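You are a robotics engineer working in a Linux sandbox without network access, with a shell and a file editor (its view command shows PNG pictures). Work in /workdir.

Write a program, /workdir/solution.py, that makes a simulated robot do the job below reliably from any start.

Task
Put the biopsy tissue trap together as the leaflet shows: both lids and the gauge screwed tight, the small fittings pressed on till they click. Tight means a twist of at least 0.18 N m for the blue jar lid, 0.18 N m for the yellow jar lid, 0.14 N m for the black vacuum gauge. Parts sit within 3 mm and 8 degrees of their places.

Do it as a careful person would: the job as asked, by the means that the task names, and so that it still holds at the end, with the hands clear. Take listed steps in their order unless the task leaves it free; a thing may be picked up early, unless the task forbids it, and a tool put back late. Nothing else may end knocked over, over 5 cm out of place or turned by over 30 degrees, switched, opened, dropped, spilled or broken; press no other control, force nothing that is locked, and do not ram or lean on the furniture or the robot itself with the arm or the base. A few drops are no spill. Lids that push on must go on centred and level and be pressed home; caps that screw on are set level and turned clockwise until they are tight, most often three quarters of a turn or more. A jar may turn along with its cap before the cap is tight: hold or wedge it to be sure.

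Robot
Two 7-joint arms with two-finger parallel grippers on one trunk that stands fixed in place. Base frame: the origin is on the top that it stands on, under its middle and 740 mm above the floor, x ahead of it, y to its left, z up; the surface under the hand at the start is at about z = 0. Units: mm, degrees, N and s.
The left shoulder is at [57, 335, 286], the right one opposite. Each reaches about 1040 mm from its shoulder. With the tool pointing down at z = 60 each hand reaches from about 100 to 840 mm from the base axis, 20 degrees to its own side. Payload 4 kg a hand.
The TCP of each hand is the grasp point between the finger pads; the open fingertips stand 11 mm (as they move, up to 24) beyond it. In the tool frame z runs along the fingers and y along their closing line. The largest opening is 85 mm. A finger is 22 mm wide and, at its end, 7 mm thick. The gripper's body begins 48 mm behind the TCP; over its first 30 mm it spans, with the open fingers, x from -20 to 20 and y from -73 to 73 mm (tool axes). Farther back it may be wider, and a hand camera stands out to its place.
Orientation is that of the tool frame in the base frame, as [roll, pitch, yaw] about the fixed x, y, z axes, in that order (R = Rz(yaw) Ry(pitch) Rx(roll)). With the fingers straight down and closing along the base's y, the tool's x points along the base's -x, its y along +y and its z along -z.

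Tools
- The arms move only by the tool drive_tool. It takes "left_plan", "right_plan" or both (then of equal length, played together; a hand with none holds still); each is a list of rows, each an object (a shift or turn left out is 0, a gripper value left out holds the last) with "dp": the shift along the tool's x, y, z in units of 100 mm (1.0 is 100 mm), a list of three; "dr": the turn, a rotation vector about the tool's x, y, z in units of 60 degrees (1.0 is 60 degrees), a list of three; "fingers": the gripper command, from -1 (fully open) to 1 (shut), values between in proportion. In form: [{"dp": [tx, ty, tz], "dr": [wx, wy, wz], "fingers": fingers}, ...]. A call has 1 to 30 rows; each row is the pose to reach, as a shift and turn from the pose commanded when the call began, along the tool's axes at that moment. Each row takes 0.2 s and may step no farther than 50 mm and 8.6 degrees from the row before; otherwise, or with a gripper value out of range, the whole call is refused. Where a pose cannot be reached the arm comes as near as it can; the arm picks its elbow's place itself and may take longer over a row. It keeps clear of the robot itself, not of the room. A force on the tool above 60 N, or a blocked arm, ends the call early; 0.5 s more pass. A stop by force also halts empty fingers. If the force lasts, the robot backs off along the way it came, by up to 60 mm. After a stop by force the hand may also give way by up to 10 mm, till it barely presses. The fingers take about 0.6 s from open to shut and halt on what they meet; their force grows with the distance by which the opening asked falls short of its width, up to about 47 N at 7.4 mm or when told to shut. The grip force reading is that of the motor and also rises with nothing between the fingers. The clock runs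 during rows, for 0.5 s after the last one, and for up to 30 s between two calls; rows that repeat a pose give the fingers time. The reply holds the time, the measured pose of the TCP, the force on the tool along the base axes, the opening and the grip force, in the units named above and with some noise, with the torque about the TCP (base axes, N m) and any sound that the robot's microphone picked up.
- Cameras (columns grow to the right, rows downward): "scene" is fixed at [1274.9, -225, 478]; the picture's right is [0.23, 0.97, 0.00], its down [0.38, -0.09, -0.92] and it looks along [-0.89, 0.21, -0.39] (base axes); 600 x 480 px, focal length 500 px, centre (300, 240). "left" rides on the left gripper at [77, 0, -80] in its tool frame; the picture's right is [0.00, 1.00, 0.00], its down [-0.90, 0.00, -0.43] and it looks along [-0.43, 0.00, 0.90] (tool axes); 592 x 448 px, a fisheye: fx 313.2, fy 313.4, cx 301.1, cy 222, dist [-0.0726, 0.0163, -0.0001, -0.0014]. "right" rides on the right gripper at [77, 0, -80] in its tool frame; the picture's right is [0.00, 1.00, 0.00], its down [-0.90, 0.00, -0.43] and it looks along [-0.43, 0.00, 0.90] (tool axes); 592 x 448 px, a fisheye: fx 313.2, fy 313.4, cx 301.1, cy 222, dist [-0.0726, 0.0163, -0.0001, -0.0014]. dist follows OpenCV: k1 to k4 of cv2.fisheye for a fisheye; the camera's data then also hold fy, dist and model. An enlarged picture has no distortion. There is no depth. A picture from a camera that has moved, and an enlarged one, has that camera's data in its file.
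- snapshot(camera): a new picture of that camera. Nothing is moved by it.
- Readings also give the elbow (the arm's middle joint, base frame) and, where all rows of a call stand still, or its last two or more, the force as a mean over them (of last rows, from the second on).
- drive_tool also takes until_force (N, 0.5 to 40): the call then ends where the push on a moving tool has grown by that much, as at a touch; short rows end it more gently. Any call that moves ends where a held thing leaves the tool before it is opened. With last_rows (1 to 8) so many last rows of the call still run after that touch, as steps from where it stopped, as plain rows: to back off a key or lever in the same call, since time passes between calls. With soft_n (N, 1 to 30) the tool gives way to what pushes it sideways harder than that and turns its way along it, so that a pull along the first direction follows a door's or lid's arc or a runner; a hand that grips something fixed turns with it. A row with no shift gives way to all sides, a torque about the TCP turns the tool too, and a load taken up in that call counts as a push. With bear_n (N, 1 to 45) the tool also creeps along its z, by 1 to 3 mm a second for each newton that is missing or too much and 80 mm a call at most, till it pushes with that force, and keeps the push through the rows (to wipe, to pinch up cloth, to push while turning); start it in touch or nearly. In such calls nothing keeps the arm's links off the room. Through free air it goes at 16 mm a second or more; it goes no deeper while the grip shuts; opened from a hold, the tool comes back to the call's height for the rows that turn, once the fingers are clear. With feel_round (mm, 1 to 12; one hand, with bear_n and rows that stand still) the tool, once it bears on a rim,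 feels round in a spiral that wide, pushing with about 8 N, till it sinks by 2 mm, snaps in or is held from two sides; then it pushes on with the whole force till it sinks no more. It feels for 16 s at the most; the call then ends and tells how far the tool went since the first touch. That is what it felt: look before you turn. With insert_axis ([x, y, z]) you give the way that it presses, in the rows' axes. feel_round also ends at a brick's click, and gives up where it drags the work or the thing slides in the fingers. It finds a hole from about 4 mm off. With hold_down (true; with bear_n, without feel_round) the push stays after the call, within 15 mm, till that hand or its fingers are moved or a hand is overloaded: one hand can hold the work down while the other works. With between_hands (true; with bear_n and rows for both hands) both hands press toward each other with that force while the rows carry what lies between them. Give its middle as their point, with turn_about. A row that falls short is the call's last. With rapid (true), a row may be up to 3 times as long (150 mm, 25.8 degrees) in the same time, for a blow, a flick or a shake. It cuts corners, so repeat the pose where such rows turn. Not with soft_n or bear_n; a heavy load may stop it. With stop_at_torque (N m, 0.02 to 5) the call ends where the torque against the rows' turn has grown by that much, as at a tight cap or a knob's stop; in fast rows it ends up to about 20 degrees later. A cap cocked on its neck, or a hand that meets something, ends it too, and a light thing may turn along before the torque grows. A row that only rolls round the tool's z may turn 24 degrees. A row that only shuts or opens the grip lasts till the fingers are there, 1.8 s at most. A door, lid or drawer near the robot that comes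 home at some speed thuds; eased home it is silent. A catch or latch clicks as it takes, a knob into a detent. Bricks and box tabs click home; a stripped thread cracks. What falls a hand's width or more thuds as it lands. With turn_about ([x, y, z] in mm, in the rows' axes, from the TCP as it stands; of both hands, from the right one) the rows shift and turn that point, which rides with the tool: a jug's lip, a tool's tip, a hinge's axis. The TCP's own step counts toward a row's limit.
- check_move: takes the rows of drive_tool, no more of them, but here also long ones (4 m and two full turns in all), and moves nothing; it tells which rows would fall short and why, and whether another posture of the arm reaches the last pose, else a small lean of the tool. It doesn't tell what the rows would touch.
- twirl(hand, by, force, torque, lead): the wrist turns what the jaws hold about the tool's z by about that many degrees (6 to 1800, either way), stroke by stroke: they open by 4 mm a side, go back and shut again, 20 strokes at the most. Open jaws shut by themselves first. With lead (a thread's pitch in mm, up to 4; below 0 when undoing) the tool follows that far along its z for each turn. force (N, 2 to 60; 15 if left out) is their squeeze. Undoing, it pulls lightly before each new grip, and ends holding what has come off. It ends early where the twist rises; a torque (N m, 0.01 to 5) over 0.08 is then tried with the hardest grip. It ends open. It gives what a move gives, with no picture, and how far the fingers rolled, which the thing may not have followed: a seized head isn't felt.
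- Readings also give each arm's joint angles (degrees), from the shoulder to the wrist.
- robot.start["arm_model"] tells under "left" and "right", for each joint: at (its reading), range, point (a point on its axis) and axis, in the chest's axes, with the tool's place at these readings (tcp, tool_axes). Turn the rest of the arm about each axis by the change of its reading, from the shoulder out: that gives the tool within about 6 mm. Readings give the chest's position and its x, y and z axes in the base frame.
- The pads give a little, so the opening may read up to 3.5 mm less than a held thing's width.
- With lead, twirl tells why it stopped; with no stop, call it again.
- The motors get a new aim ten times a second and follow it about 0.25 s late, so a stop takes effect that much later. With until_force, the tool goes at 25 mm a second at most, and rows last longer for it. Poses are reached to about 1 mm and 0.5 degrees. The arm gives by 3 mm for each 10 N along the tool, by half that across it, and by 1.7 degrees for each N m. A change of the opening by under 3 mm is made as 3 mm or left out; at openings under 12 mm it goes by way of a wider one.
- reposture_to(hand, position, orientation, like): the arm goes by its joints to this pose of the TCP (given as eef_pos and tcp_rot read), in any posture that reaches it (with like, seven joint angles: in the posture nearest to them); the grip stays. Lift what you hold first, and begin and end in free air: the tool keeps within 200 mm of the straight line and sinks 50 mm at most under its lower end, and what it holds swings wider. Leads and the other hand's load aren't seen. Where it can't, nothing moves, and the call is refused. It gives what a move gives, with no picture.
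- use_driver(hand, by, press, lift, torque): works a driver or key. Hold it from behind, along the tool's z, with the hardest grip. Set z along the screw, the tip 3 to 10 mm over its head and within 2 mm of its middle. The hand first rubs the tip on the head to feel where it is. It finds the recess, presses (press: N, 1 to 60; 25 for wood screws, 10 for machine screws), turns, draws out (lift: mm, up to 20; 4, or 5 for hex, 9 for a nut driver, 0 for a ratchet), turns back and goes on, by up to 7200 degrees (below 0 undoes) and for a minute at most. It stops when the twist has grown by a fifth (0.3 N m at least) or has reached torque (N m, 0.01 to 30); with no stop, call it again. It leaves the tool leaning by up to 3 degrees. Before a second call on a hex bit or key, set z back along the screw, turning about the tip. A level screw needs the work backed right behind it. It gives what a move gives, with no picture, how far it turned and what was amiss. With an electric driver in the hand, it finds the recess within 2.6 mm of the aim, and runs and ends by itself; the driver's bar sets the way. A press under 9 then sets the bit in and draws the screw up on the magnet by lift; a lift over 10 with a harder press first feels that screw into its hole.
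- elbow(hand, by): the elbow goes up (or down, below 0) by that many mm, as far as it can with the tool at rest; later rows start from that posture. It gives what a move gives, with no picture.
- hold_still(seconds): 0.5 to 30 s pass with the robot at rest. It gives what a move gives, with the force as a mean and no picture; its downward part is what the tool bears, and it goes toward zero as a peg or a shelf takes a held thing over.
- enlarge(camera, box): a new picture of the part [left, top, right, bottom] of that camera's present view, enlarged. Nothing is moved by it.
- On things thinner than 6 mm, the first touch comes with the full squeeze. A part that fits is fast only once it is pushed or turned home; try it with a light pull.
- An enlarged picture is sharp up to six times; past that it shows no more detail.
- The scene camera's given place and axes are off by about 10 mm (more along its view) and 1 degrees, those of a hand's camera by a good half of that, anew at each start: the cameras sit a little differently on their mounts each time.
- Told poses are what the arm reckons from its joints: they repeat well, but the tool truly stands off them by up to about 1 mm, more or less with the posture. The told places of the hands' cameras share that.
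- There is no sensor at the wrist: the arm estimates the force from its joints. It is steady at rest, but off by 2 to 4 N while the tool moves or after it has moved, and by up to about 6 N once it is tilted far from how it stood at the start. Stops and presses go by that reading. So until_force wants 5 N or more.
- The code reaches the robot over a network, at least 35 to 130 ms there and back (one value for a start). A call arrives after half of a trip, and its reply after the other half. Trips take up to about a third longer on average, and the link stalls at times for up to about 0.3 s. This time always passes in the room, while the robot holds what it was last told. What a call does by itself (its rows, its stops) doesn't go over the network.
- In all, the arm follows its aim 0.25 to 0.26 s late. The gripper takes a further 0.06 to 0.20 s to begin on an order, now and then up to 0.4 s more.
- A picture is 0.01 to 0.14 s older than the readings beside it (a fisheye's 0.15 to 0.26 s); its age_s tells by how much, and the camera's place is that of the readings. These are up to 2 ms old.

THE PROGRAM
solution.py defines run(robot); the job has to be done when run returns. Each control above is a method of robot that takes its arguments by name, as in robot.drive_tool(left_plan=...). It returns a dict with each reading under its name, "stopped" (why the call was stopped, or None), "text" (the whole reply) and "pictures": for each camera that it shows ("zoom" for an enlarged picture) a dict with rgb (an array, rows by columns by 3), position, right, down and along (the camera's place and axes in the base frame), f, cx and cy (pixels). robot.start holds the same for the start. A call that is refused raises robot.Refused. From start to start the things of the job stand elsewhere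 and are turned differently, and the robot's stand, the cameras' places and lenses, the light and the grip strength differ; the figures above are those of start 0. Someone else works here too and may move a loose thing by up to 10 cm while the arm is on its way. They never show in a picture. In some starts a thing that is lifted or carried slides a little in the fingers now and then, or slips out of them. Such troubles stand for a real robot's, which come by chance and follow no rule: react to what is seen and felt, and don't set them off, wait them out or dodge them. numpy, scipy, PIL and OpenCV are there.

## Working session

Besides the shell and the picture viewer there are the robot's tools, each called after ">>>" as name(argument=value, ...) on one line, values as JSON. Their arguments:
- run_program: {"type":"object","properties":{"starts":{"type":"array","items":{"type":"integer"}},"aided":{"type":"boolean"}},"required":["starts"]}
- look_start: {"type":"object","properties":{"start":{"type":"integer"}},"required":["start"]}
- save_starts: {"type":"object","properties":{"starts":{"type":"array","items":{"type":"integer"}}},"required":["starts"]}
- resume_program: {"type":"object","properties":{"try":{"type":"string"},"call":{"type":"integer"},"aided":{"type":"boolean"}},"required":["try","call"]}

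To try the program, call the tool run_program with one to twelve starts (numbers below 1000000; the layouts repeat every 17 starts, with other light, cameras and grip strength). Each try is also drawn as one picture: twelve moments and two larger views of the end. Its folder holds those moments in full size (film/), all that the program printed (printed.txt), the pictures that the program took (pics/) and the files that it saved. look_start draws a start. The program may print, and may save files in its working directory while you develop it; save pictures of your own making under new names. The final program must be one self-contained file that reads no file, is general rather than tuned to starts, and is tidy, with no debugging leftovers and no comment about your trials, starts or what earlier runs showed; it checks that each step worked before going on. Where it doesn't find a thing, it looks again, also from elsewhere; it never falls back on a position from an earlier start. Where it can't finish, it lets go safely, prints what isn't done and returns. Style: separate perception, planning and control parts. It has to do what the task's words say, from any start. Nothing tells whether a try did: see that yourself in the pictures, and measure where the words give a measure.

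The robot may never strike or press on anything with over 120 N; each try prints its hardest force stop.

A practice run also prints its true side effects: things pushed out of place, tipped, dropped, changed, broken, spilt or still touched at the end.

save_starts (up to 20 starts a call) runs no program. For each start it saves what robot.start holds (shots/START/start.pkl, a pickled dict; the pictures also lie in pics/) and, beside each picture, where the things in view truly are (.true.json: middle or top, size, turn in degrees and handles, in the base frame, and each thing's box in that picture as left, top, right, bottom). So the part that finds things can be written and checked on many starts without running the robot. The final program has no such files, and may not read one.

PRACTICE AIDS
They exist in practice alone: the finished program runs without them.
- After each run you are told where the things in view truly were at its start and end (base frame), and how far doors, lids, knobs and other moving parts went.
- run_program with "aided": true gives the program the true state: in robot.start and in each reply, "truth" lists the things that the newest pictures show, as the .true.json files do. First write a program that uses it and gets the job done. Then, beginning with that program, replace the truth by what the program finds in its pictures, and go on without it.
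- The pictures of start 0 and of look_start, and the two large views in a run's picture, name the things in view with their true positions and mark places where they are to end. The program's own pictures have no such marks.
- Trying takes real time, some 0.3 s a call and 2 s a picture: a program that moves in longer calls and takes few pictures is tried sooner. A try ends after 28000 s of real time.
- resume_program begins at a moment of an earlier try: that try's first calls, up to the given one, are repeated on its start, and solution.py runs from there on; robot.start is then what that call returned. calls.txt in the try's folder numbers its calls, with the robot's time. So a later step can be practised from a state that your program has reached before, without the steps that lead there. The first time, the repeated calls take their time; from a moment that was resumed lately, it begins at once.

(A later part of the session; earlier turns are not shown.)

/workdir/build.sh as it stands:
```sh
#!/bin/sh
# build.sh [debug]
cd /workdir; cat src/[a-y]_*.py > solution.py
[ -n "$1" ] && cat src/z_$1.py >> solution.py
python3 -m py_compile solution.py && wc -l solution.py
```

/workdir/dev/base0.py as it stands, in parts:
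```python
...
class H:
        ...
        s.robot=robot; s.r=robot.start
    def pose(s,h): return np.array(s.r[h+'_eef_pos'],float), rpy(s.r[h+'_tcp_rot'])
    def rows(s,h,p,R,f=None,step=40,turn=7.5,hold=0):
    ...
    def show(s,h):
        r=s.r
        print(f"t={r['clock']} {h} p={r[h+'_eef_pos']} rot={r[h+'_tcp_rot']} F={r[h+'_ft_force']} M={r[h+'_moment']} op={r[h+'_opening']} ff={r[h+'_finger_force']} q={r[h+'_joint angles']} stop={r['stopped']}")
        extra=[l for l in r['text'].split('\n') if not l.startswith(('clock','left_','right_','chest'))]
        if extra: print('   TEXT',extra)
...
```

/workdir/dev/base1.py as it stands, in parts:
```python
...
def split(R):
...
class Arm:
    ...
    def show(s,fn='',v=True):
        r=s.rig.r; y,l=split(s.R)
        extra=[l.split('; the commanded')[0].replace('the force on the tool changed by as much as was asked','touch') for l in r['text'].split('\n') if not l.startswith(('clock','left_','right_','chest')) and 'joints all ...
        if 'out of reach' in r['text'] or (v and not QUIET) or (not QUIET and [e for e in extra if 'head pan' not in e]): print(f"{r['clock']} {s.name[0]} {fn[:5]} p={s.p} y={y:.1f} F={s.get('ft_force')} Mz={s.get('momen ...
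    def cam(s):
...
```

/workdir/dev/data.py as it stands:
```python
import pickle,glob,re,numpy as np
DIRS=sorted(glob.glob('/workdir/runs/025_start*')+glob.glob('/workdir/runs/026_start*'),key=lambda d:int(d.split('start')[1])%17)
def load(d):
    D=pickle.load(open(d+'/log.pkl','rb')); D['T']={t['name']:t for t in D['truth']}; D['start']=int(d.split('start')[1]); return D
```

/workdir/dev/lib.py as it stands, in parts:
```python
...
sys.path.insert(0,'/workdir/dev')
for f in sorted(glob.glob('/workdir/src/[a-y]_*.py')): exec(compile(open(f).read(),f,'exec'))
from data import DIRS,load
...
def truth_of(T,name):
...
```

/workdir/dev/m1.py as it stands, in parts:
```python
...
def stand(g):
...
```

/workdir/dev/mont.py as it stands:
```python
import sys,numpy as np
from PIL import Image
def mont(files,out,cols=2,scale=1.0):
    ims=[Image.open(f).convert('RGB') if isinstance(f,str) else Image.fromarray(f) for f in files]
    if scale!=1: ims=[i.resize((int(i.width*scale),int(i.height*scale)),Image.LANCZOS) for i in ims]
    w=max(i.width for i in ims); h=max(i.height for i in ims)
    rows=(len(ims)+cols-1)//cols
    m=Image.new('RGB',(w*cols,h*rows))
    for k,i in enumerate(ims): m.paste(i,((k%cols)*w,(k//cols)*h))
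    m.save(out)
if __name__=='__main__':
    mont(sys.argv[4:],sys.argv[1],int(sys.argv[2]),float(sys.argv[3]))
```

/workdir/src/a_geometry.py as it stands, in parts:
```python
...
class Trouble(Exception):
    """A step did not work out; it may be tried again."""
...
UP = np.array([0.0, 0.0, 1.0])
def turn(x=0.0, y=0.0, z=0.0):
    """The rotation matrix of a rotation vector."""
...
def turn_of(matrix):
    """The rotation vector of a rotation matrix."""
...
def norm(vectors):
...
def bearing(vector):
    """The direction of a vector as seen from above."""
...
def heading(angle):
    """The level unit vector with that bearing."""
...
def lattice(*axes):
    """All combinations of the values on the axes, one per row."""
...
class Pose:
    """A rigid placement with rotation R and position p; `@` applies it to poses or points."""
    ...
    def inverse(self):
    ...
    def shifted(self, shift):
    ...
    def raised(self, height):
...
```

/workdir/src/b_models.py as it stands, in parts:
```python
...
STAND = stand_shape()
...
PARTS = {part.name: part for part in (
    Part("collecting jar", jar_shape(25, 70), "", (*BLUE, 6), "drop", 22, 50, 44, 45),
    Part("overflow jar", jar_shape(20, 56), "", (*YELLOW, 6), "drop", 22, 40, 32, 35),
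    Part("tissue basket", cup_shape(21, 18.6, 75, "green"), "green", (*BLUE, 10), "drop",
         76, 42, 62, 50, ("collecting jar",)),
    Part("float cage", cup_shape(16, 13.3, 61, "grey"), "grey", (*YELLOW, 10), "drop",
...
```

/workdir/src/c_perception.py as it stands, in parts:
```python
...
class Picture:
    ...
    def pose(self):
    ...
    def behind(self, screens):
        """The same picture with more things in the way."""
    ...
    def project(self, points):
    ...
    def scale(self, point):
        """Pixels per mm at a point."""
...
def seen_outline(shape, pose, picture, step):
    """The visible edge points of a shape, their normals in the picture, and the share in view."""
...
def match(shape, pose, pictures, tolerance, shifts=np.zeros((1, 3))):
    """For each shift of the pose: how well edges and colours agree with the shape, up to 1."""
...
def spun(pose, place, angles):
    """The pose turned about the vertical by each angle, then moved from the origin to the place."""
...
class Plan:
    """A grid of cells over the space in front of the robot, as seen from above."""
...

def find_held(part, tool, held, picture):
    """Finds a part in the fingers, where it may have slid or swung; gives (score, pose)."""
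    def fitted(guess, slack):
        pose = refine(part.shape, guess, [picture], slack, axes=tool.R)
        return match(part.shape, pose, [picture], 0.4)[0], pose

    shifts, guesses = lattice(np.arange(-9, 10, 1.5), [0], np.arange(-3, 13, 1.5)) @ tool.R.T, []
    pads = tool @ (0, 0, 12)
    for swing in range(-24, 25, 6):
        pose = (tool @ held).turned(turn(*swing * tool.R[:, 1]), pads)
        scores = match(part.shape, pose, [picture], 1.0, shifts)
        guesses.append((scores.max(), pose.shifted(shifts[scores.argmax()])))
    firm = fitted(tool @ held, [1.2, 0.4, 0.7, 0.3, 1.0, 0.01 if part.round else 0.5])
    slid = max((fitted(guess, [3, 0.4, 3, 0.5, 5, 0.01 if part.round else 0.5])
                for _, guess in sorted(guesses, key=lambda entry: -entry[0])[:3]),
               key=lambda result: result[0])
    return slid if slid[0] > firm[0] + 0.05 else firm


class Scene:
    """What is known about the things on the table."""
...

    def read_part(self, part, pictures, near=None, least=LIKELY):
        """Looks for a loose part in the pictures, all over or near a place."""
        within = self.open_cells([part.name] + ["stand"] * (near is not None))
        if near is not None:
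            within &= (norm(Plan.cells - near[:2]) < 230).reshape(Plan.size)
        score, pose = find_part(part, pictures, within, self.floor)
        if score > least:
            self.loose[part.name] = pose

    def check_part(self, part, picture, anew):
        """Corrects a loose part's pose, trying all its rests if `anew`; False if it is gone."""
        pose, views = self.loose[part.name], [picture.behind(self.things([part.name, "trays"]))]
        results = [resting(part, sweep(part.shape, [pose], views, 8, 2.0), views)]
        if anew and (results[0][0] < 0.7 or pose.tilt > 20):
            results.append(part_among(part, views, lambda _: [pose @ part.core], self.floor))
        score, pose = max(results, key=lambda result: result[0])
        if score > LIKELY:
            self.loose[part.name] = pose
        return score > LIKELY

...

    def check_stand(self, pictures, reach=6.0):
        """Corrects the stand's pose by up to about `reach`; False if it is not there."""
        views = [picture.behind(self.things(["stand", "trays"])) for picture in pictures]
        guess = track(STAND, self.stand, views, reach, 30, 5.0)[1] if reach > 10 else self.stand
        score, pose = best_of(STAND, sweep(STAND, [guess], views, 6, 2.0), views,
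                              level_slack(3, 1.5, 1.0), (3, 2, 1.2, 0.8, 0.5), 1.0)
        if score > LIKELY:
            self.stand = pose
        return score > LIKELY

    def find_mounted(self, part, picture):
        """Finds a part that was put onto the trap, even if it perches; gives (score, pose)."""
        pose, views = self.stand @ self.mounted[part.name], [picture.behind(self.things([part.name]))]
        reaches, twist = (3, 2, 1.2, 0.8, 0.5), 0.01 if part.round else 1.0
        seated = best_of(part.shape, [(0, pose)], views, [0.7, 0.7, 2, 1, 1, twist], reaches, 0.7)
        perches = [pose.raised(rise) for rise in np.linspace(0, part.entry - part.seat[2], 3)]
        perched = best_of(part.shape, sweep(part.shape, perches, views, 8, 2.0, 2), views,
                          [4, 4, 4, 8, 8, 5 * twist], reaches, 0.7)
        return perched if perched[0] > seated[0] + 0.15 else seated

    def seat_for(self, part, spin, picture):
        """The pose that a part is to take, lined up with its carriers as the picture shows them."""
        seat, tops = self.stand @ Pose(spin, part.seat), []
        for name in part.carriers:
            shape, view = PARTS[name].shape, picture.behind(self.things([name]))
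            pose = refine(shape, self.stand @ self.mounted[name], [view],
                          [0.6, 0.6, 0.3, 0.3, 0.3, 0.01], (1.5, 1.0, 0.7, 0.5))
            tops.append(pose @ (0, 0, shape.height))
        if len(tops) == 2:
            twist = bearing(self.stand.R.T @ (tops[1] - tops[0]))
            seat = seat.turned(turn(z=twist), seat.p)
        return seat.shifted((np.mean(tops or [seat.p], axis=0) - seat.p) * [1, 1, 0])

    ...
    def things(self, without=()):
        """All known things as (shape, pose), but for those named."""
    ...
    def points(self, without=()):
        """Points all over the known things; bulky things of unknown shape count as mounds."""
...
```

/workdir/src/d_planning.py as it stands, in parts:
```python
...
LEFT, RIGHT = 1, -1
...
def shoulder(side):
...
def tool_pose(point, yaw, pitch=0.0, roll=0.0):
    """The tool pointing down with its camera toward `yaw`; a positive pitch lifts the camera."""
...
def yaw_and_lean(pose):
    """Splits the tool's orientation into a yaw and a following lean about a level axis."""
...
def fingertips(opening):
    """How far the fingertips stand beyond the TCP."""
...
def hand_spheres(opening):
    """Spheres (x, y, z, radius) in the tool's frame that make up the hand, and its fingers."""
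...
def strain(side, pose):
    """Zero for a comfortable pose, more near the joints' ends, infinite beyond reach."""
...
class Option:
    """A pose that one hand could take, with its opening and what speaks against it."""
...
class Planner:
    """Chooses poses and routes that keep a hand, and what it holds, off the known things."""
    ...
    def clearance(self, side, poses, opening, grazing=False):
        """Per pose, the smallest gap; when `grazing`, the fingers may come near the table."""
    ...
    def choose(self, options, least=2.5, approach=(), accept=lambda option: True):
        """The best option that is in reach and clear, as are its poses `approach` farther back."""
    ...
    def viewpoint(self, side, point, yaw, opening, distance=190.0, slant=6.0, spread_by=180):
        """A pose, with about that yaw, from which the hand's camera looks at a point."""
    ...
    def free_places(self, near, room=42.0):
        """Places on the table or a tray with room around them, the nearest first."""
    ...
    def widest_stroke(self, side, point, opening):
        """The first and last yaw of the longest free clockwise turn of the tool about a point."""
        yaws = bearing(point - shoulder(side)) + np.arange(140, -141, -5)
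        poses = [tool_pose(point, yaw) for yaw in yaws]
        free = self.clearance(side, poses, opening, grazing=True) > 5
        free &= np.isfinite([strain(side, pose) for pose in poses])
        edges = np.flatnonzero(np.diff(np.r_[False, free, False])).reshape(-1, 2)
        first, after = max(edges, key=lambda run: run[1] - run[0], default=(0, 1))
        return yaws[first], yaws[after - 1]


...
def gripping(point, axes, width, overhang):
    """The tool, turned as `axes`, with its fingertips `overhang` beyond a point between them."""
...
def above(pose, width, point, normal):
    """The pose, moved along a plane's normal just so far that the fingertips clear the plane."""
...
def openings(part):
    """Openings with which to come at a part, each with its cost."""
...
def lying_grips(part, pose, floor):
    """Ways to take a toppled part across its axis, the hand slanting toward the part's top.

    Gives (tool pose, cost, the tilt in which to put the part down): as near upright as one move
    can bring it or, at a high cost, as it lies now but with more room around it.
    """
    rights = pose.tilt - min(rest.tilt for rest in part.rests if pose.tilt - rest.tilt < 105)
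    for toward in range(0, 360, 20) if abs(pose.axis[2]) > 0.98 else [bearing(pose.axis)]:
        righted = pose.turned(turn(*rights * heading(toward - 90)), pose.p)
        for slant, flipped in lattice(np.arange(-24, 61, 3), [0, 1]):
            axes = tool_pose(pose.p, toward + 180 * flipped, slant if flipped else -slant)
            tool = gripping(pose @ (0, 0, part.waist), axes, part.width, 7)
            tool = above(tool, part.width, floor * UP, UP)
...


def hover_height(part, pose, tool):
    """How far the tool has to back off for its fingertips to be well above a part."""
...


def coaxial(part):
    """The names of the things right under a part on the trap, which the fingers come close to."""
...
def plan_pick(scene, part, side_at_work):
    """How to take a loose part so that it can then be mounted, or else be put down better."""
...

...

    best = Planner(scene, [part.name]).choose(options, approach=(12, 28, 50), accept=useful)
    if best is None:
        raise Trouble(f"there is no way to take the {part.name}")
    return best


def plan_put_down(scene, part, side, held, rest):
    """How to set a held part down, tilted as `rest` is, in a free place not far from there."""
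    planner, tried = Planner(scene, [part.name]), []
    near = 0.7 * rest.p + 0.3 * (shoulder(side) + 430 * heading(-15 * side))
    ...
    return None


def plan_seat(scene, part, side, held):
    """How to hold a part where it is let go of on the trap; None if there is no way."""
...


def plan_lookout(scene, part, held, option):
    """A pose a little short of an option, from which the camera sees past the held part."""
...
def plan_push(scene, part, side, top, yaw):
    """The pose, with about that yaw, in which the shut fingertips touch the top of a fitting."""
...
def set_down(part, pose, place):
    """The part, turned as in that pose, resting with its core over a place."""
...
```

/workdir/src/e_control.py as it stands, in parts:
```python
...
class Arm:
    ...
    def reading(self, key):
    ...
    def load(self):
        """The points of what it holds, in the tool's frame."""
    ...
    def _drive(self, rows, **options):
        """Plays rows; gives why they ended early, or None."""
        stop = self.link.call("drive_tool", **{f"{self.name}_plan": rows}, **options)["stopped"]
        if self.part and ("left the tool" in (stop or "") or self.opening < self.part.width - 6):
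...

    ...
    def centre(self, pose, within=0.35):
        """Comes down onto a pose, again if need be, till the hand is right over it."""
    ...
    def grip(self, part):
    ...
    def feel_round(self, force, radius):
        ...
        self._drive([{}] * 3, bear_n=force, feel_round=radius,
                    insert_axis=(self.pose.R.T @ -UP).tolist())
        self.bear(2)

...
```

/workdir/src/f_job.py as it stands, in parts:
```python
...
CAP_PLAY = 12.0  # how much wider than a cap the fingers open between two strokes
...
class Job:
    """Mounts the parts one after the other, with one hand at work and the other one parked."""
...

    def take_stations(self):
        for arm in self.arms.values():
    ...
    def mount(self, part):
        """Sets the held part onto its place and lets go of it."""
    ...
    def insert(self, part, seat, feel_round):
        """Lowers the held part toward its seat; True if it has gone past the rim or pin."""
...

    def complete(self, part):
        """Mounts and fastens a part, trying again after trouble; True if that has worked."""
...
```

```bash
cd /workdir; cat >> dev/lib.py <<'E'
def scene_of(start):
    d=pickle.load(open(f'/tmp/scene{start}.pkl','rb')); sc=Scene(); sc.table=d['table']; sc.heap=d['heap']
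    sc.trays=[Pose(*t) for t in d['trays']]; sc.stand=Pose(*d['stand']); sc.leaflet=Pose(*d['leaflet']); sc.loose={n:Pose(*q) for n,q in d['loose'].items()}
    return sc
STARTS=[int(d.split('start')[1]) for d in DIRS]
E
mkdir -p dev/scenes; cp /tmp/scene*.pkl dev/scenes/; sed -i "s#/tmp/scene{start}#/workdir/dev/scenes/scene{start}#" dev/lib.py
cat > /tmp/t6.py <<'E'
import sys; sys.path.insert(0,'/workdir/dev')
from lib import *
def desc(o):
    y,l=yaw_and_lean(o.pose); return f"{'LR'[o.side<0]}{norm(l):.0f}" + (f"/{o.opening-part.width:.0f}" if o.opening-part.width<20 else '')
for st in (STARTS[int(sys.argv[1])::2] if len(sys.argv)==2 else map(int,sys.argv[2:])):
    sc=scene_of(st); side=LEFT; out=[]; t0=time.time()
    for part in PARTS.values():
        s=part.name.split()[-1][:4]+':'; t1=time.time()
        try:
            for k in range(4):
                g=plan_pick(sc,part,side); side=g.side; pose=sc.loose[part.name]; held=g.pose.inverse@pose
                c=Planner(sc,[part.name]).clearance(side,[g.pose],g.opening,True)[0]
                s+=desc(g)+(f'c{c:.0f}' if c<6 else '')
                if Planner(sc).viewpoint(side,pose@part.core,yaw_and_lean(g.pose)[0],g.opening) is None: s+='NOVIEW'
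                del sc.loose[part.name]
                if g.then is None: break
                o=plan_put_down(sc,part,side,held,g.then); sc.loose[part.name]=o.then; s+=f'>{o.then.tilt:.0f}>'
            o=plan_seat(sc,part,side,held); c=Planner(sc,coaxial(part)).clearance(side,[o.pose],o.opening,True)[0]
            if c<6 or o.opening-part.width<20: s+=f' seat c{c:.0f}/{o.opening-part.width:.0f}'
            lk=plan_lookout(sc,part,held,o); dl=lk.p-o.pose.p
            if st==0: s+=f' look{dl[2]-part.entry+part.lowest:.0f},{norm(dl[:2]):.0f}'
            sc.mounted[part.name]=sc.stand.inverse@o.then.raised(part.seat[2]-part.lowest)
            if Planner(sc).viewpoint(side,sc.stand@sc.mounted[part.name]@(0,0,part.shape.height),yaw_and_lean(o.pose)[0],o.opening,distance=170) is None: s+='NOVIEW2'
            if part.joint=='press': plan_push(sc,part,side,sc.stand@part.seat+part.shape.height*UP,0)
            if part.joint=='screw':
                a,b=Planner(sc,coaxial(part)).widest_stroke(side,sc.stand@part.seat+UP*(part.tips+fingertips(part.width)-4),part.width+CAP_PLAY); s+=f' stroke{a-b:.0f}'
        except Trouble as e: s+=' !!'+str(e); sc.loose.pop(part.name,0)
        if time.time()-t1>12: s+=f'[{time.time()-t1:.0f}s]'
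        out.append(s)
    print(st,' | '.join(out),f'{time.time()-t0:.0f}s',flush=True)
E
export OMP_NUM_THREADS=1; (python3 /tmp/t6.py 0 & python3 /tmp/t6.py 1; wait) 2>&1 | tail -30
```

```text
Traceback (most recent call last):
  File "/tmp/t6.py", line 18, in <module>
    o=plan_seat(sc,part,side,held); c=Planner(sc,coaxial(part)).clearance(side,[o.pose],o.opening,True)[0]
                                                                                ^^^^^^
AttributeError: 'NoneType' object has no attribute 'pose'
0 jar:R0 look28,45 | jar:R0 look42,15 | bask:R0 look28,30 | cage:R0 look28,30 | floa:R0 look28,15 | lid:R0 look28,45 stroke280 | lid:R0 look42,30 stroke280 | valv: !!there is no way to take the check valve | filt:R30c3>0>R0 look42,0 | pipe:R0 look28,29 | gaug:R0 look42,0 stroke45 | barb:R0 look42,0 | knob:R0 look28,15 | sile:R0>96>R0>96>R39>0>R0 look28,0 14s
Traceback (most recent call last):
  File "/tmp/t6.py", line 18, in <module>
    o=plan_seat(sc,part,side,held); c=Planner(sc,coaxial(part)).clearance(side,[o.pose],o.opening,True)[0]
                                                                                ^^^^^^
AttributeError: 'NoneType' object has no attribute 'pose'
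```

```bash
cd /workdir; cat > /tmp/t7.py <<'E'
import sys; sys.path.insert(0,'/workdir/dev')
from lib import *
sc=scene_of(0)
for n in ('check valve','silencer','air filter','hose barb'): print(n,[round(r.tilt,1) for r in PARTS[n].rests],sc.loose[n].tilt,sc.loose[n].p, bearing(sc.loose[n].axis))
part=PARTS['check valve']; pose=sc.loose[part.name]; pl=Planner(sc,[part.name])
for tool,cost,then in lying_grips(part,pose,4):
    y,l=yaw_and_lean(tool)
    if cost>=30 or norm(l) in(): print(f"{y:.0f} {norm(l):.0f} cost {cost:.1f} then {then.tilt:.0f}",[f"{pl.clearance(s,[tool],31,True)[0]:.1f}/{strain(s,tool):.1f}" for s in (1,-1)])
for pitch in range(-45,70,5):
    t=tool_pose((600,100,0),0,pitch); t=above(gripping(np.array([600,100,9.]),t,18,7),18,UP*0,UP); b,f=hand_spheres(38); c=(t@b[:,:3])[:,2]-b[:,3]; print(pitch,c.min().round(1),b[c.argmin()],end='; ')
E
python3 /tmp/t7.py
```

```text
check valve [np.float64(0.0), np.float64(90.0), np.float64(114.8)] 89.9997099877056 [220.72 277.22  13.08] 94.05704749098939
silencer [np.float64(0.0), np.float64(90.0), np.float64(96.1), np.float64(180.0)] 96.11537042325193 [122.2   73.63  10.15] 24.005228136323634
air filter [np.float64(0.0), np.float64(60.6), np.float64(90.0), np.float64(122.5)] 89.99985873692343 [154.16 148.9   22.02] -45.43875460084859
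hose barb [np.float64(0.0), np.float64(90.0), np.float64(105.3), np.float64(180.0)] 0.00346272287821346 [318.25 191.95   4.2 ] 107.31731937426156
94 24 cost 34.0 then 90 ['2.0/inf', '2.0/3.0']
-86 24 cost 34.0 then 90 ['2.0/inf', '2.0/5.7']
94 12 cost 32.0 then 90 ['-0.7/inf', '-0.7/0.0']
-86 12 cost 32.0 then 90 ['-0.7/inf', '-0.7/inf']
94 0 cost 30.0 then 90 ['-1.8/inf', '-1.8/0.0']
-86 0 cost 30.0 then 90 ['-1.8/inf', '-1.8/inf']
94 12 cost 32.0 then 90 ['-1.7/inf', '-1.7/0.8']
-86 12 cost 32.0 then 90 ['-1.7/inf', '-1.7/inf']
94 24 cost 34.0 then 90 ['-1.4/inf', '-1.4/inf']
-86 24 cost 34.0 then 90 ['-1.4/inf', '-1.4/inf']
94 36 cost 36.0 then 90 ['-1.1/inf', '-1.1/inf']
-86 36 cost 36.0 then 90 ['-1.1/inf', '-1.1/inf']
94 48 cost 38.0 then 90 ['-0.8/inf', '-0.8/inf']
-86 48 cost 38.0 then 90 ['-0.8/inf', '-0.8/inf']
94 60 cost 40.0 then 90 ['-23.8/2.1', '-23.8/inf']
-86 60 cost 40.0 then 90 ['-1.2/inf', '-1.2/inf']
-45 11.5 [ 82.   0. -92.  22.]; -40 22.9 [ 82.   0. -92.  22.]; -35 31.1 [  6.   -29.   -19.37   9.  ]; -30 32.8 [  6.   -29.   -19.37   9.  ]; -25 34.1 [  6.   -29.   -19.37   9.  ]; -20 35.2 [  6.   -29.   -19.37   9.  ]; -15 35.9 [  6.   -29.   -19.37   9.  ]; -10 36.3 [  6.   -29.   -19.37   9.  ]; -5 36.4 [  6.   -29.   -19.37   9.  ]; 0 36.5 [ -6.   -29.   -19.37   9.  ]; 5 36.4 [ -6.   -29.   -19.37   9.  ]; 10 36.3 [ -6.   -29.   -19.37   9.  ]; 15 35.9 [ -6.   -29.   -19.37   9.  ]; 20 35.2 [ -6.   -29.   -19.37   9.  ]; 25 34.1 [ -6.   -29.   -19.37   9.  ]; 30 32.8 [ -6.   -29.   -19.37   9.  ]; 35 31.1 [ -6.   -29.   -19.37   9.  ]; 40 29.1 [ -6.   -29.   -19.37   9.  ]; 45 26.9 [ -6.   -29.   -19.37   9.  ]; 50 24.4 [ -6.   -29.   -19.37   9.  ]; 55 15.6 [-47.   0. -83.  18.]; 60 6.0 [-47.   0. -83.  18.]; 65 -3.7 [-47.   0. -83.  18.]; 
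```

```bash
cd /workdir; cat >> dev/lib.py <<'E'
def plot_scene(sc,out,centre=None,half=450,extra=(),size=800):
    im=np.full((size,size,3),255,np.uint8); c=np.array([420,0.]) if centre is None else np.array(centre[:2]); k=size/2/half
    uv=lambda P: np.c_[size/2-(P[:,1]-c[1])*k,size/2-(P[:,0]-c[0])*k].astype(int)
    for u in uv(Plan.cells[~sc.table.ravel()]): cv2.circle(im,tuple(map(int,u)),1,(220,220,220),-1)
    P=sc.points(); P=P[np.argsort(P[:,2])]; col=cv2.applyColorMap(np.uint8(np.clip(P[:,2]/100,0,1)*255)[:,None],cv2.COLORMAP_JET)[:,0]
    for u,q in zip(uv(P),col): cv2.circle(im,tuple(map(int,u)),1,tuple(map(int,q)),-1)
    for sp in extra:
        for u,r in zip(uv(sp[:,:3]),sp[:,3]): cv2.circle(im,tuple(map(int,u)),int(r*k),(0,0,0),1)
    cv2.imwrite(out,im)
E
cat > /tmp/t7.py <<'E'
import sys; sys.path.insert(0,'/workdir/dev')
from lib import *
sc=scene_of(0)
part=PARTS['check valve']; pose=sc.loose[part.name]; pl=Planner(sc,[part.name])
t=[t for t,c,_ in lying_grips(part,pose,4) if c==30][0]; b,f=hand_spheres(31); sp=np.c_[t@f[:,:3],f[:,3]]
plot_scene(sc,'/tmp/a.png',(220,230),140,[sp],600)
E
python3 /tmp/t7.py
```

```text
(no output)
```

View /tmp/a.png

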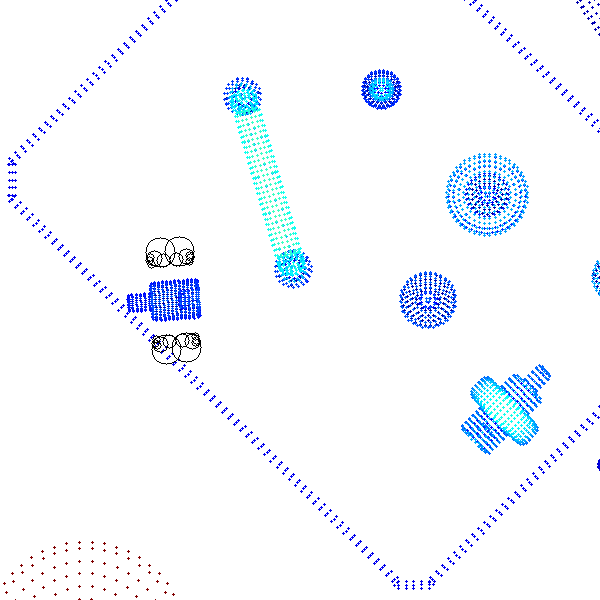

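```bash
cd /workdir; cat > /tmp/t7.py <<'E'
import sys; sys.path.insert(0,'/workdir/dev')
from lib import *
for d in DIRS:
    T=load(d)['T']; print([truth_of(T,n)['tilt'] for n in('valve','silencer','filter','barb','knob','gauge')],end=' ')
print()
sc=scene_of(0); sc.loose={}
for n,p in list(PARTS.items())[:10]: sc.mounted[n]=Pose(turn(z=90),p.seat)
part=PARTS['vacuum gauge']; pl=Planner(sc,coaxial(part))
for tips in (7,11,14,17):
  for op in (46,50):
    pt=sc.stand@part.seat+UP*(tips+fingertips(38)); y=np.arange(34-90,34+91,10)
    print(tips,op,pl.clearance(-1,[tool_pose(pt,a) for a in y],op,True).round(0).astype(int))
print(y-34)
E
python3 /tmp/t7.py
```

```text
[90, 96, 90, 0, 0, 0] [90, 96, 90, 0, 0, 0] [90, 96, 61, 0, 0, 0] [90, 96, 90, 0, 0, 0] [90, 96, 90, 0, 0, 0] [90, 96, 90, 0, 0, 0] [90, 96, 90, 0, 0, 0] [90, 96, 90, 0, 0, 0] [90, 96, 0, 0, 0, 0] [90, 96, 90, 0, 0, 0] [90, 96, 90, 0, 0, 0] [90, 96, 90, 0, 0, 0] [90, 96, 90, 0, 0, 0] [90, 96, 0, 0, 0, 0] [90, 96, 90, 0, 0, 0] 
7 46 [-8 -7 -7 -5  1  9 13  9  7  6  5  7 12 18 15  7  0 -5 -8]
7 50 [-7 -8 -8 -6  0  8 13  9  7  6  5  7 12 18 15  7 -1 -7 -7]
11 46 [-8 -8 -7 -5  1  9 12  9  7  6  6  8 13 19 13  7  0 -6 -8]
11 50 [-7 -8 -7 -6  0  8 12  9  7  6  6  8 13 19 13  7 -1 -7 -7]
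14 46 [-7 -7 -7 -5  1  9 12  8  6  5  6  8 13 19 12  7  0 -5 -7]
14 50 [-8 -8 -8 -6  0  8 12  8  6  5  6  8 13 19 12  7 -1 -7 -8]
17 46 [-6 -6 -6 -4  2  9 11  8  6  5  6  8 14 18 11  6  1 -4 -6]
17 50 [-6 -6 -6 -4  1  9 11  8  6  5  6  8 14 18 11  6  0 -5 -6]
[-90 -80 -70 -60 -50 -40 -30 -20 -10   0  10  20  30  40  50  60  70  80  90]
```

```bash
cd /workdir; cat > dev/ed.py <<'E'
def sub(p,a,b,n=1):
    p='/workdir/src/'+{'a':'a_geometry','b':'b_models','c':'c_perception','d':'d_planning','e':'e_control','f':'f_job','z':'z_debug'}[p]+'.py'
    s=open(p).read(); assert a in s,(p,a); open(p,'w').write(s.replace(a,b,n))
def between(p,a,b,new):
    p='/workdir/src/'+{'a':'a_geometry','b':'b_models','c':'c_perception','d':'d_planning','e':'e_control','f':'f_job','z':'z_debug'}[p]+'.py'
    s=open(p).read(); i=s.index(a); j=s.index(b,i) if b else len(s); open(p,'w').write(s[:i]+new+s[j:])
E
python3 - <<'E'
import sys; sys.path.insert(0,'/workdir/dev')
from ed import *
sub('d','grazing=True) > 5','grazing=True) > 3.5')
between('d','        for slant, flipped in lattice(np.arange(-24','def hover_height','''        for slant, flipped, along in lattice(np.arange(-24, 61, 3), [0, 1], [0, 4, -5, -10]):
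            axes = tool_pose(pose.p, toward + 180 * flipped, slant if flipped else -slant)
            tool = gripping(pose @ (0, 0, part.waist + along), axes, part.width, 7)
            tool = above(tool, part.width, floor * UP, UP)
            if slant % 12 == 0:
                yield tool, 30 + abs(slant) / 6 + abs(along) / 2, pose
            if min(slant, along) >= 0 and rights - slant < 60:
                if righted.tilt < 20:
                    tool = above(tool, part.width, pose.p, pose.axis)
                yield tool, max(slant, rights - slant) / 8 + along / 2, righted


''')
sub('d','''    best = Planner(scene, [part.name]).choose(options, approach=(12, 28, 50), accept=useful)
    if best is None:
        raise Trouble(f"there is no way to take the {part.name}")
    return best
''','''    planner = Planner(scene, [part.name])
    for least in (2.5, 0.2):
        best = planner.choose(options, least, approach=(12, 28, 50), accept=useful)
        if best:
            return best
    raise Trouble(f"there is no way to take the {part.name}")
''')
between('d','    planner, tried = Planner(scene, [part.name]), []','def plan_seat','''    def next_grip(pose):
        axes = tool_pose(pose.p, bearing(pose.axis), -40 * (pose.tilt > 20))
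        return gripping(pose @ part.core, axes, part.width, 0)

    def handy(option):
        tool = next_grip(option.then)
        return option.then.tilt < 20 or (strain(side, tool) < 3 and planner.clearance(
            side, [tool], option.opening, grazing=True)[0] > 8)

    planner, tried = Planner(scene, [part.name]), []
    near = 0.7 * rest.p + 0.3 * (shoulder(side) + 430 * heading(-15 * side))
    for place in planner.free_places(near):
        if len(tried) < 8 and all(norm(place - other) > 70 for other in tried):
            tried.append(place)
            poses = [set_down(part, pose, place) for pose in spun(rest, place, range(0, 360, 20))]
            options = [Option(side, pose @ held.inverse, openings(part)[0][0], 0.0, pose)
                       for pose in poses]
            best = planner.choose(options, approach=(20, 50), accept=handy)
            if best and strain(side, best.pose) < 4:
                return best
    return None


''')
E
export OMP_NUM_THREADS=1; (python3 /tmp/t6.py 0 & python3 /tmp/t6.py 1; wait) 2>&1 | tail -30
```

```text
18 jar:R0 | jar:R0 | bask:R0 | cage:R0 | floa:R0 | lid:R0 stroke280 | lid:R0 stroke280 | valv:R0c3>90>R39>0>R0 | filt:R0>90>R33>0>R0 | pipe:R0 | gaug:R0 stroke105 | barb:R0 | knob:R0 | sile:R0/13>90>R39>0>R0 9s
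0 jar:R0 look28,45 | jar:R0 look42,15 | bask:R0 look28,30 | cage:R0 look28,30 | floa:R0 look28,15 | lid:R0 look28,45 stroke280 | lid:R0 look42,30 stroke280 | valv:R0/8c5>90>R33>0>R0 look42,0 | filt:R30c3>0>R0 look42,0 | pipe:R0 look28,29 | gaug:R0 look42,0 stroke105 | barb:R0 look42,0 | knob:R0 look28,15 | sile:R0>96>R39>0>R0 look28,0 14s
2 jar:L0 | jar:L0 | bask:L0 | cage:L0 | floa:L0 | lid:L0 stroke280 | lid:L0 stroke280 | valv:L39>0>L0 | filt:L30>0>L0 | pipe:L10 | gaug:L0 stroke100 | barb:L0 | knob:L0 | sile:L0>96>L39>0>L0 6s
20 jar:R0 | jar:R0 | bask:R0 | cage:R0 | floa:R0 | lid:R0 stroke280 | lid:R0c4 stroke280 | valv:R12>90>R45>0>R0 | filt:R30c4>0>R10 | pipe:R1 | gaug:R0 stroke90 | barb:R0 | knob:R0c4 | sile:R0>90>R39>0>R0 17s
21 jar:R0 | jar:R0 | bask:R0 | cage:R0 | floa:R0 | lid:R0 stroke280 | lid:R0 stroke280 | valv:R0>90>R36>0>R0 | filt:R0/13>90>L42>0>L0 | pipe:R1 | gaug:R0 stroke85 | barb:R0 | knob:R10 | sile:R33/8c3>0>R0 12s
22 jar:R0 | jar:R0 | bask:R0 | cage:R0 | floa:R0 | lid:R0 stroke280 | lid:R0 stroke280 | valv:R0/13>90>R36>0>R0 | filt:R33>0>R0 | pipe:R0 | gaug:R0 stroke105 | barb:R0 | knob:R0 | sile:L48/8c3>96>R39>0>R0 12s
24 jar:R0 | jar:R0 | bask:R0 | cage:R0 | floa:R0 | lid:R0 stroke280 | lid:R0 stroke280 | valv:R42/8c1>0>R0 | filt:R0>90>R39>0>R0 | pipe:R10 | gaug:R0 stroke30 | barb:R0 | knob:R0 | sile:R39>0>R0 7s
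23 jar:R0 | jar:R0 | bask:R0 | cage:R0 | floa:R0 | lid:R0 stroke280 | lid:R0 stroke280 | valv:R39>0>R0 | filt:R0>90>R0>90>R36>0>R0[14s] | pipe:R1 | gaug:R0 stroke105 | barb:R0 | knob:R0 | sile:R0>96>R45>0>R0 21s
26 jar:R0 | jar:R0 | bask:R0 | cage:R0 | floa:R0 | lid:R0 stroke280 | lid:R0c6 stroke280 | valv:R42>0>R0 | filt:R36>0>R0 | pipe:R1 | gaug:R0 stroke105 | barb:R0 | knob:R0c6 | sile:R0>96>R39>0>R0 7s
28 jar:R0 | jar:R0 | bask:R0 | cage:R0 | floa:R0 | lid:R0 stroke280 | lid:R0 stroke280 | valv: !!there is no way to take the check valve | filt:R42>0>R0 | pipe:R1 | gaug:R0 stroke105 | barb:R0 | knob:R0 | sile:R24c5>96>R45>0>R0 6s
25 jar:R0 | jar:R0 | bask:R0 | cage:R0 | floa:R0 | lid:R0 stroke280 | lid:R0 stroke280 | valv:L12c4>90>L39>0>L0 | filt:R0 | pipe:R2 | gaug:R0 stroke70 | barb:R0 | knob:R0 | sile:R0>96>R0>96>L39>0>L0 11s
30 jar:R0 | jar:R0 | bask:R0 | cage:R0 | floa:R0 | lid:R0 stroke280 | lid:R0 stroke280 | valv:L45c3>0>L0 | filt:R0 | pipe:R0 | gaug:R0 stroke105 | barb:R0 | knob:R0 | sile:R0>96>R0>96>R45>0>R0 13s
27 jar:R0 | jar:R0 | bask:R0 | cage:R0 | floa:R0 | lid:R0 stroke280 | lid:R0 stroke280 | valv:R24/8c5>90>R36>0>R0 | filt:R0>90>R30>0>R0 | pipe:R9 | gaug:R0 stroke105 | barb:R0 | knob:R0c5 | sile:R0>96>R39>0>R0 10s
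29 jar:R0 | jar:R0 | bask:R0 | cage:R0 | floa:R0 | lid:R0 stroke280 | lid:R0 stroke280 | valv:R30>0>R0 | filt:R0>90>R42>0>R0 | pipe:R0 | gaug:R0 stroke105 | barb:R0 | knob:R0c4 | sile: !!there is no way to take the silencer 6s
31 jar:R0 | jar:R0 | bask:R0 | cage:R0 | floa:R0 | lid:R0 stroke280 | lid:R0 stroke280 | valv:R33>0>R0 | filt:R0>90>R33>0>R0 | pipe:R1 | gaug:R0 stroke105 | barb:R0 | knob:R0 | sile:R0>96>R39>0>R0 10s
```

```bash
cd /workdir; cat > src/z_debug.py <<'E'


# ---- development only ----
import pickle, time, os, functools
np.set_printoptions(precision=1, suppress=True, linewidth=200)
RESUME = None
LOG = open("log.txt", "w", buffering=1)
STATE = dict(calls=0, job=None, truth={}, shots=0)
def say(*a, loud=False):
    j = STATE["job"]; line = f"[{STATE['calls']} {j.link.readings.get('clock', 0):.0f}] " + " ".join(str(x) for x in a)
    LOG.write(line + "\n")
    if loud: print(line)
def flat(x):
    if isinstance(x, Pose): return ("Pose", x.R, x.p)
    if isinstance(x, dict): return {k: flat(v) for k, v in x.items()}
    if isinstance(x, list): return [flat(v) for v in x]
    return x
def unflat(x):
    if isinstance(x, tuple) and len(x) == 3 and isinstance(x[0], str) and x[0] == "Pose": return Pose(x[1], x[2])
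    if isinstance(x, dict): return {k: unflat(v) for k, v in x.items()}
    if isinstance(x, list): return [unflat(v) for v in x]
    return x
def hook(owner, name):
    def deco(f):
        old = getattr(owner, name) if not isinstance(owner, dict) else owner[name]
        new = functools.wraps(old)(lambda *a, **k: f(old, *a, **k))
        owner.__setitem__(name, new) if isinstance(owner, dict) else setattr(owner, name, new)
    return deco
def true_of(name):
    c = [t for n, t in STATE["truth"].items() if all(w in n for w in name.split()) and not (name == "float" and "cage" in n)]
    return c[0] if c else None
def versus(part, pose):
    t = true_of(part.name)
    return f"err {pose @ (0, 0, part.shape.height / 2) - t['centre']} tilt {pose.tilt:.1f}/{t['tilt']}" if t and pose else ""
def shot(tag, pic, items):
    im = np.ascontiguousarray(pic.rgb[..., ::-1]).copy()
    for (shape, pose), col in zip(items, [(255, 0, 255), (0, 255, 255), (0, 0, 255), (255, 255, 0)]):
        if pose is None: continue
        pts = seen_outline(shape, pose, pic, max(.4, 4 / pic.scale(pose.p)))[0]
        for u in (pic.project(pose @ pts) + .5).astype(int):
            if 0 <= u[0] < im.shape[1] - 1 and 0 <= u[1] < im.shape[0] - 1: im[u[1]:u[1] + 1, u[0]:u[0] + 2] = col
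    cv2.imwrite(f"o{STATE['calls']:04d}_{tag.replace(' ', '_')}.jpg", im, [1, 88])
@hook(Link, "call")
def _(old, self, tool, **k):
    STATE["calls"] += 1
    r = old(self, tool, **k)
    for t in r.get("truth") or []: STATE["truth"][t["name"]] = t
    if tool == "drive_tool":
        h = "left" if "left_plan" in k else "right"
        extra = [l[:110] for l in r["text"].split("\n") if not l.startswith(("clock", "left_", "right_", "chest")) and "joints allow" not in l]
        say("   ", h[0], len(k[h + "_plan"]), {a: b for a, b in k.items() if "plan" not in a and a != "insert_axis"} or "", np.array(r[h + "_eef_pos"]), "F", np.array(r[h + "_ft_force"]), "Mz", r[h + "_moment"][2], "op", r[h + "_opening"], *extra)
    return r
@hook(Arm, "centre")
def _(old, self, pose, *a):
    n = STATE["calls"]; old(self, pose, *a); say("centre", STATE["calls"] - n, np.round(self.pose.p - pose.p, 2).tolist(), "rot", turn_of(self.pose.R @ pose.R.T))
@hook(Scene, "check_part")
def _(old, self, part, picture, anew):
    before = self.loose[part.name]; ok = old(self, part, picture, anew); pose = self.loose[part.name]
    say("check_part", part.name, ok, f"{match(part.shape, pose, [picture], 1.0)[0]:.2f}", "moved", pose.p - before.p, versus(part, pose))
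    shot("look " + part.name, picture, [(part.shape, pose)]); return ok
@hook(Scene, "check_stand")
def _(old, self, pictures, **k):
    before = self.stand; ok = old(self, pictures, **k)
    views = [p.behind(self.things(["stand", "trays"])) for p in pictures]
    say("check_stand", ok, f"{match(STAND, self.stand, views, 1.0)[0]:.2f}", self.stand.p, f"yaw {bearing(self.stand.R[:, 0]):.1f}", "moved", self.stand.p - before.p); return ok
@hook(Scene, "read_part")
def _(old, self, part, pictures, near=None, *a):
    old(self, part, pictures, near, *a); pose = self.loose.get(part.name)
    say("read_part", part.name, near, pose and pose.p, versus(part, pose), loud=near is not None or pose is None)
@hook(globals(), "find_held")
def _(old, part, tool, held, picture):
    s, pose = old(part, tool, held, picture); new = tool.inverse @ pose
    say("held", part.name, f"{s:.2f}", "foot", new.p, "moved", new.p - held.p, "rot", turn_of(new.R @ held.R.T), versus(part, pose))
    shot("held " + part.name, picture, [(part.shape, pose)]); return s, pose
@hook(Scene, "seat_for")
def _(old, self, part, spin, picture):
    seat = old(self, part, spin, picture); say("seat", part.name, self.stand.inverse @ seat.p - part.seat)
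    c = [(PARTS[n].shape, (self.stand @ self.mounted[n]).shifted((seat.p - (self.stand @ self.mounted[n]).p) * [1, 1, 0] * (len(part.carriers) == 1))) for n in part.carriers]
    shot("seat " + part.name, picture, [(STAND, self.stand)] + c); return seat
@hook(Scene, "find_mounted")
def _(old, self, part, picture):
    s, pose = old(self, part, picture); say("mounted", part.name, f"{s:.2f}", pose and self.stand.inverse @ pose.p - part.seat, versus(part, pose))
    shot("mounted " + part.name, picture, [(part.shape, pose)]); return s, pose
@hook(Job, "insert")
def _(old, self, part, seat, feel_round):
    ok = old(self, part, seat, feel_round); a = self.arm; d = (a.pose @ a.held).p - seat.p
    say("insert", part.name, ok, "foot-seat", d, "F", np.array(a.reading("ft_force")), loud=not ok); return ok
@hook(Job, "stroke")
def _(old, self, part, start, angle, push, *a, **k):
    r = old(self, part, start, angle, push, *a, **k); say("stroke", part.name, f"{angle:.0f} at {push}: {r[0]:.0f}", r[1]); return r
@hook(Job, "take")
def _(old, self, part, grip):
    y, l = yaw_and_lean(grip.pose); say("take", part.name, self.arm.name, f"yaw {y:.0f} lean {norm(l):.0f} op {grip.opening}", grip.then and f"then {grip.then.tilt:.0f}"); old(self, part, grip)
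@hook(Job, "recover")
def _(old, self, trouble):
    say("TROUBLE", trouble); print(f"   at call {STATE['calls']}"); old(self, trouble)
@hook(Job, "complete")
def _(old, self, part):
    if RESUME and part.name in STATE["skip"]: return True
    pickle.dump(flat(dict(scene=vars(self.scene), side=self.arm.side, calls=STATE["calls"], cams={s: vars(a.camera) for s, a in self.arms.items()},
        aims={s: a.aim for s, a in self.arms.items()}, start=STATE["start"])), open(f"state_{list(PARTS).index(part.name):02d}.pkl", "wb"))
    say("=====", part.name, f"real {time.time() - STATE['t0']:.0f}"); return old(self, part)
@hook(Job, "survey")
def _(old, self):
    if not RESUME: old(self)
    for a in self.arms.values(): say("mount", a.name, a.camera.mount.p, turn_of(a.camera.mount.R), a.camera.gain)
@hook(Job, "take_stations")
def _(old, self):
    if not RESUME: old(self)
def run(robot):
    STATE["t0"] = time.time()
    if RESUME:
        d = unflat(pickle.load(open(RESUME, "rb"))); now = dict(robot.start); STATE["start"] = d["start"]
        class Proxy:
            start = d["start"]
            def __getattr__(self, k): return getattr(robot, k)
        job = Job(Proxy()); vars(job.scene).update(d["scene"]); job.arm = job.arms[d["side"]]; STATE["calls"] = d["calls"]
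        job.link.readings.update(robot.hold_still(seconds=0.5)); STATE["calls"] += 1
        for s, a in job.arms.items(): vars(a.camera).update(d["cams"][s]); a.aim = d["aims"][s]
        STATE["skip"] = list(PARTS)[:int(RESUME[-6:-4])]
    else:
        STATE["start"] = {k: v for k, v in robot.start.items()}; job = Job(robot)
    STATE["job"] = job
    undone = job.run()
    say("END undone", undone, f"real {time.time() - STATE['t0']:.0f}", loud=True)
E
./build.sh debug; cat runs/027_start0/calls.txt | head -8
```

```text
2111 solution.py
1 1.4 s drive_tool
2 2.8 s drive_tool
3 10.9 s reposture_to
4 17.9 s reposture_to
5 20.9 s drive_tool
6 21.0 s snapshot
7 23.2 s drive_tool
8 23.4 s snapshot
```

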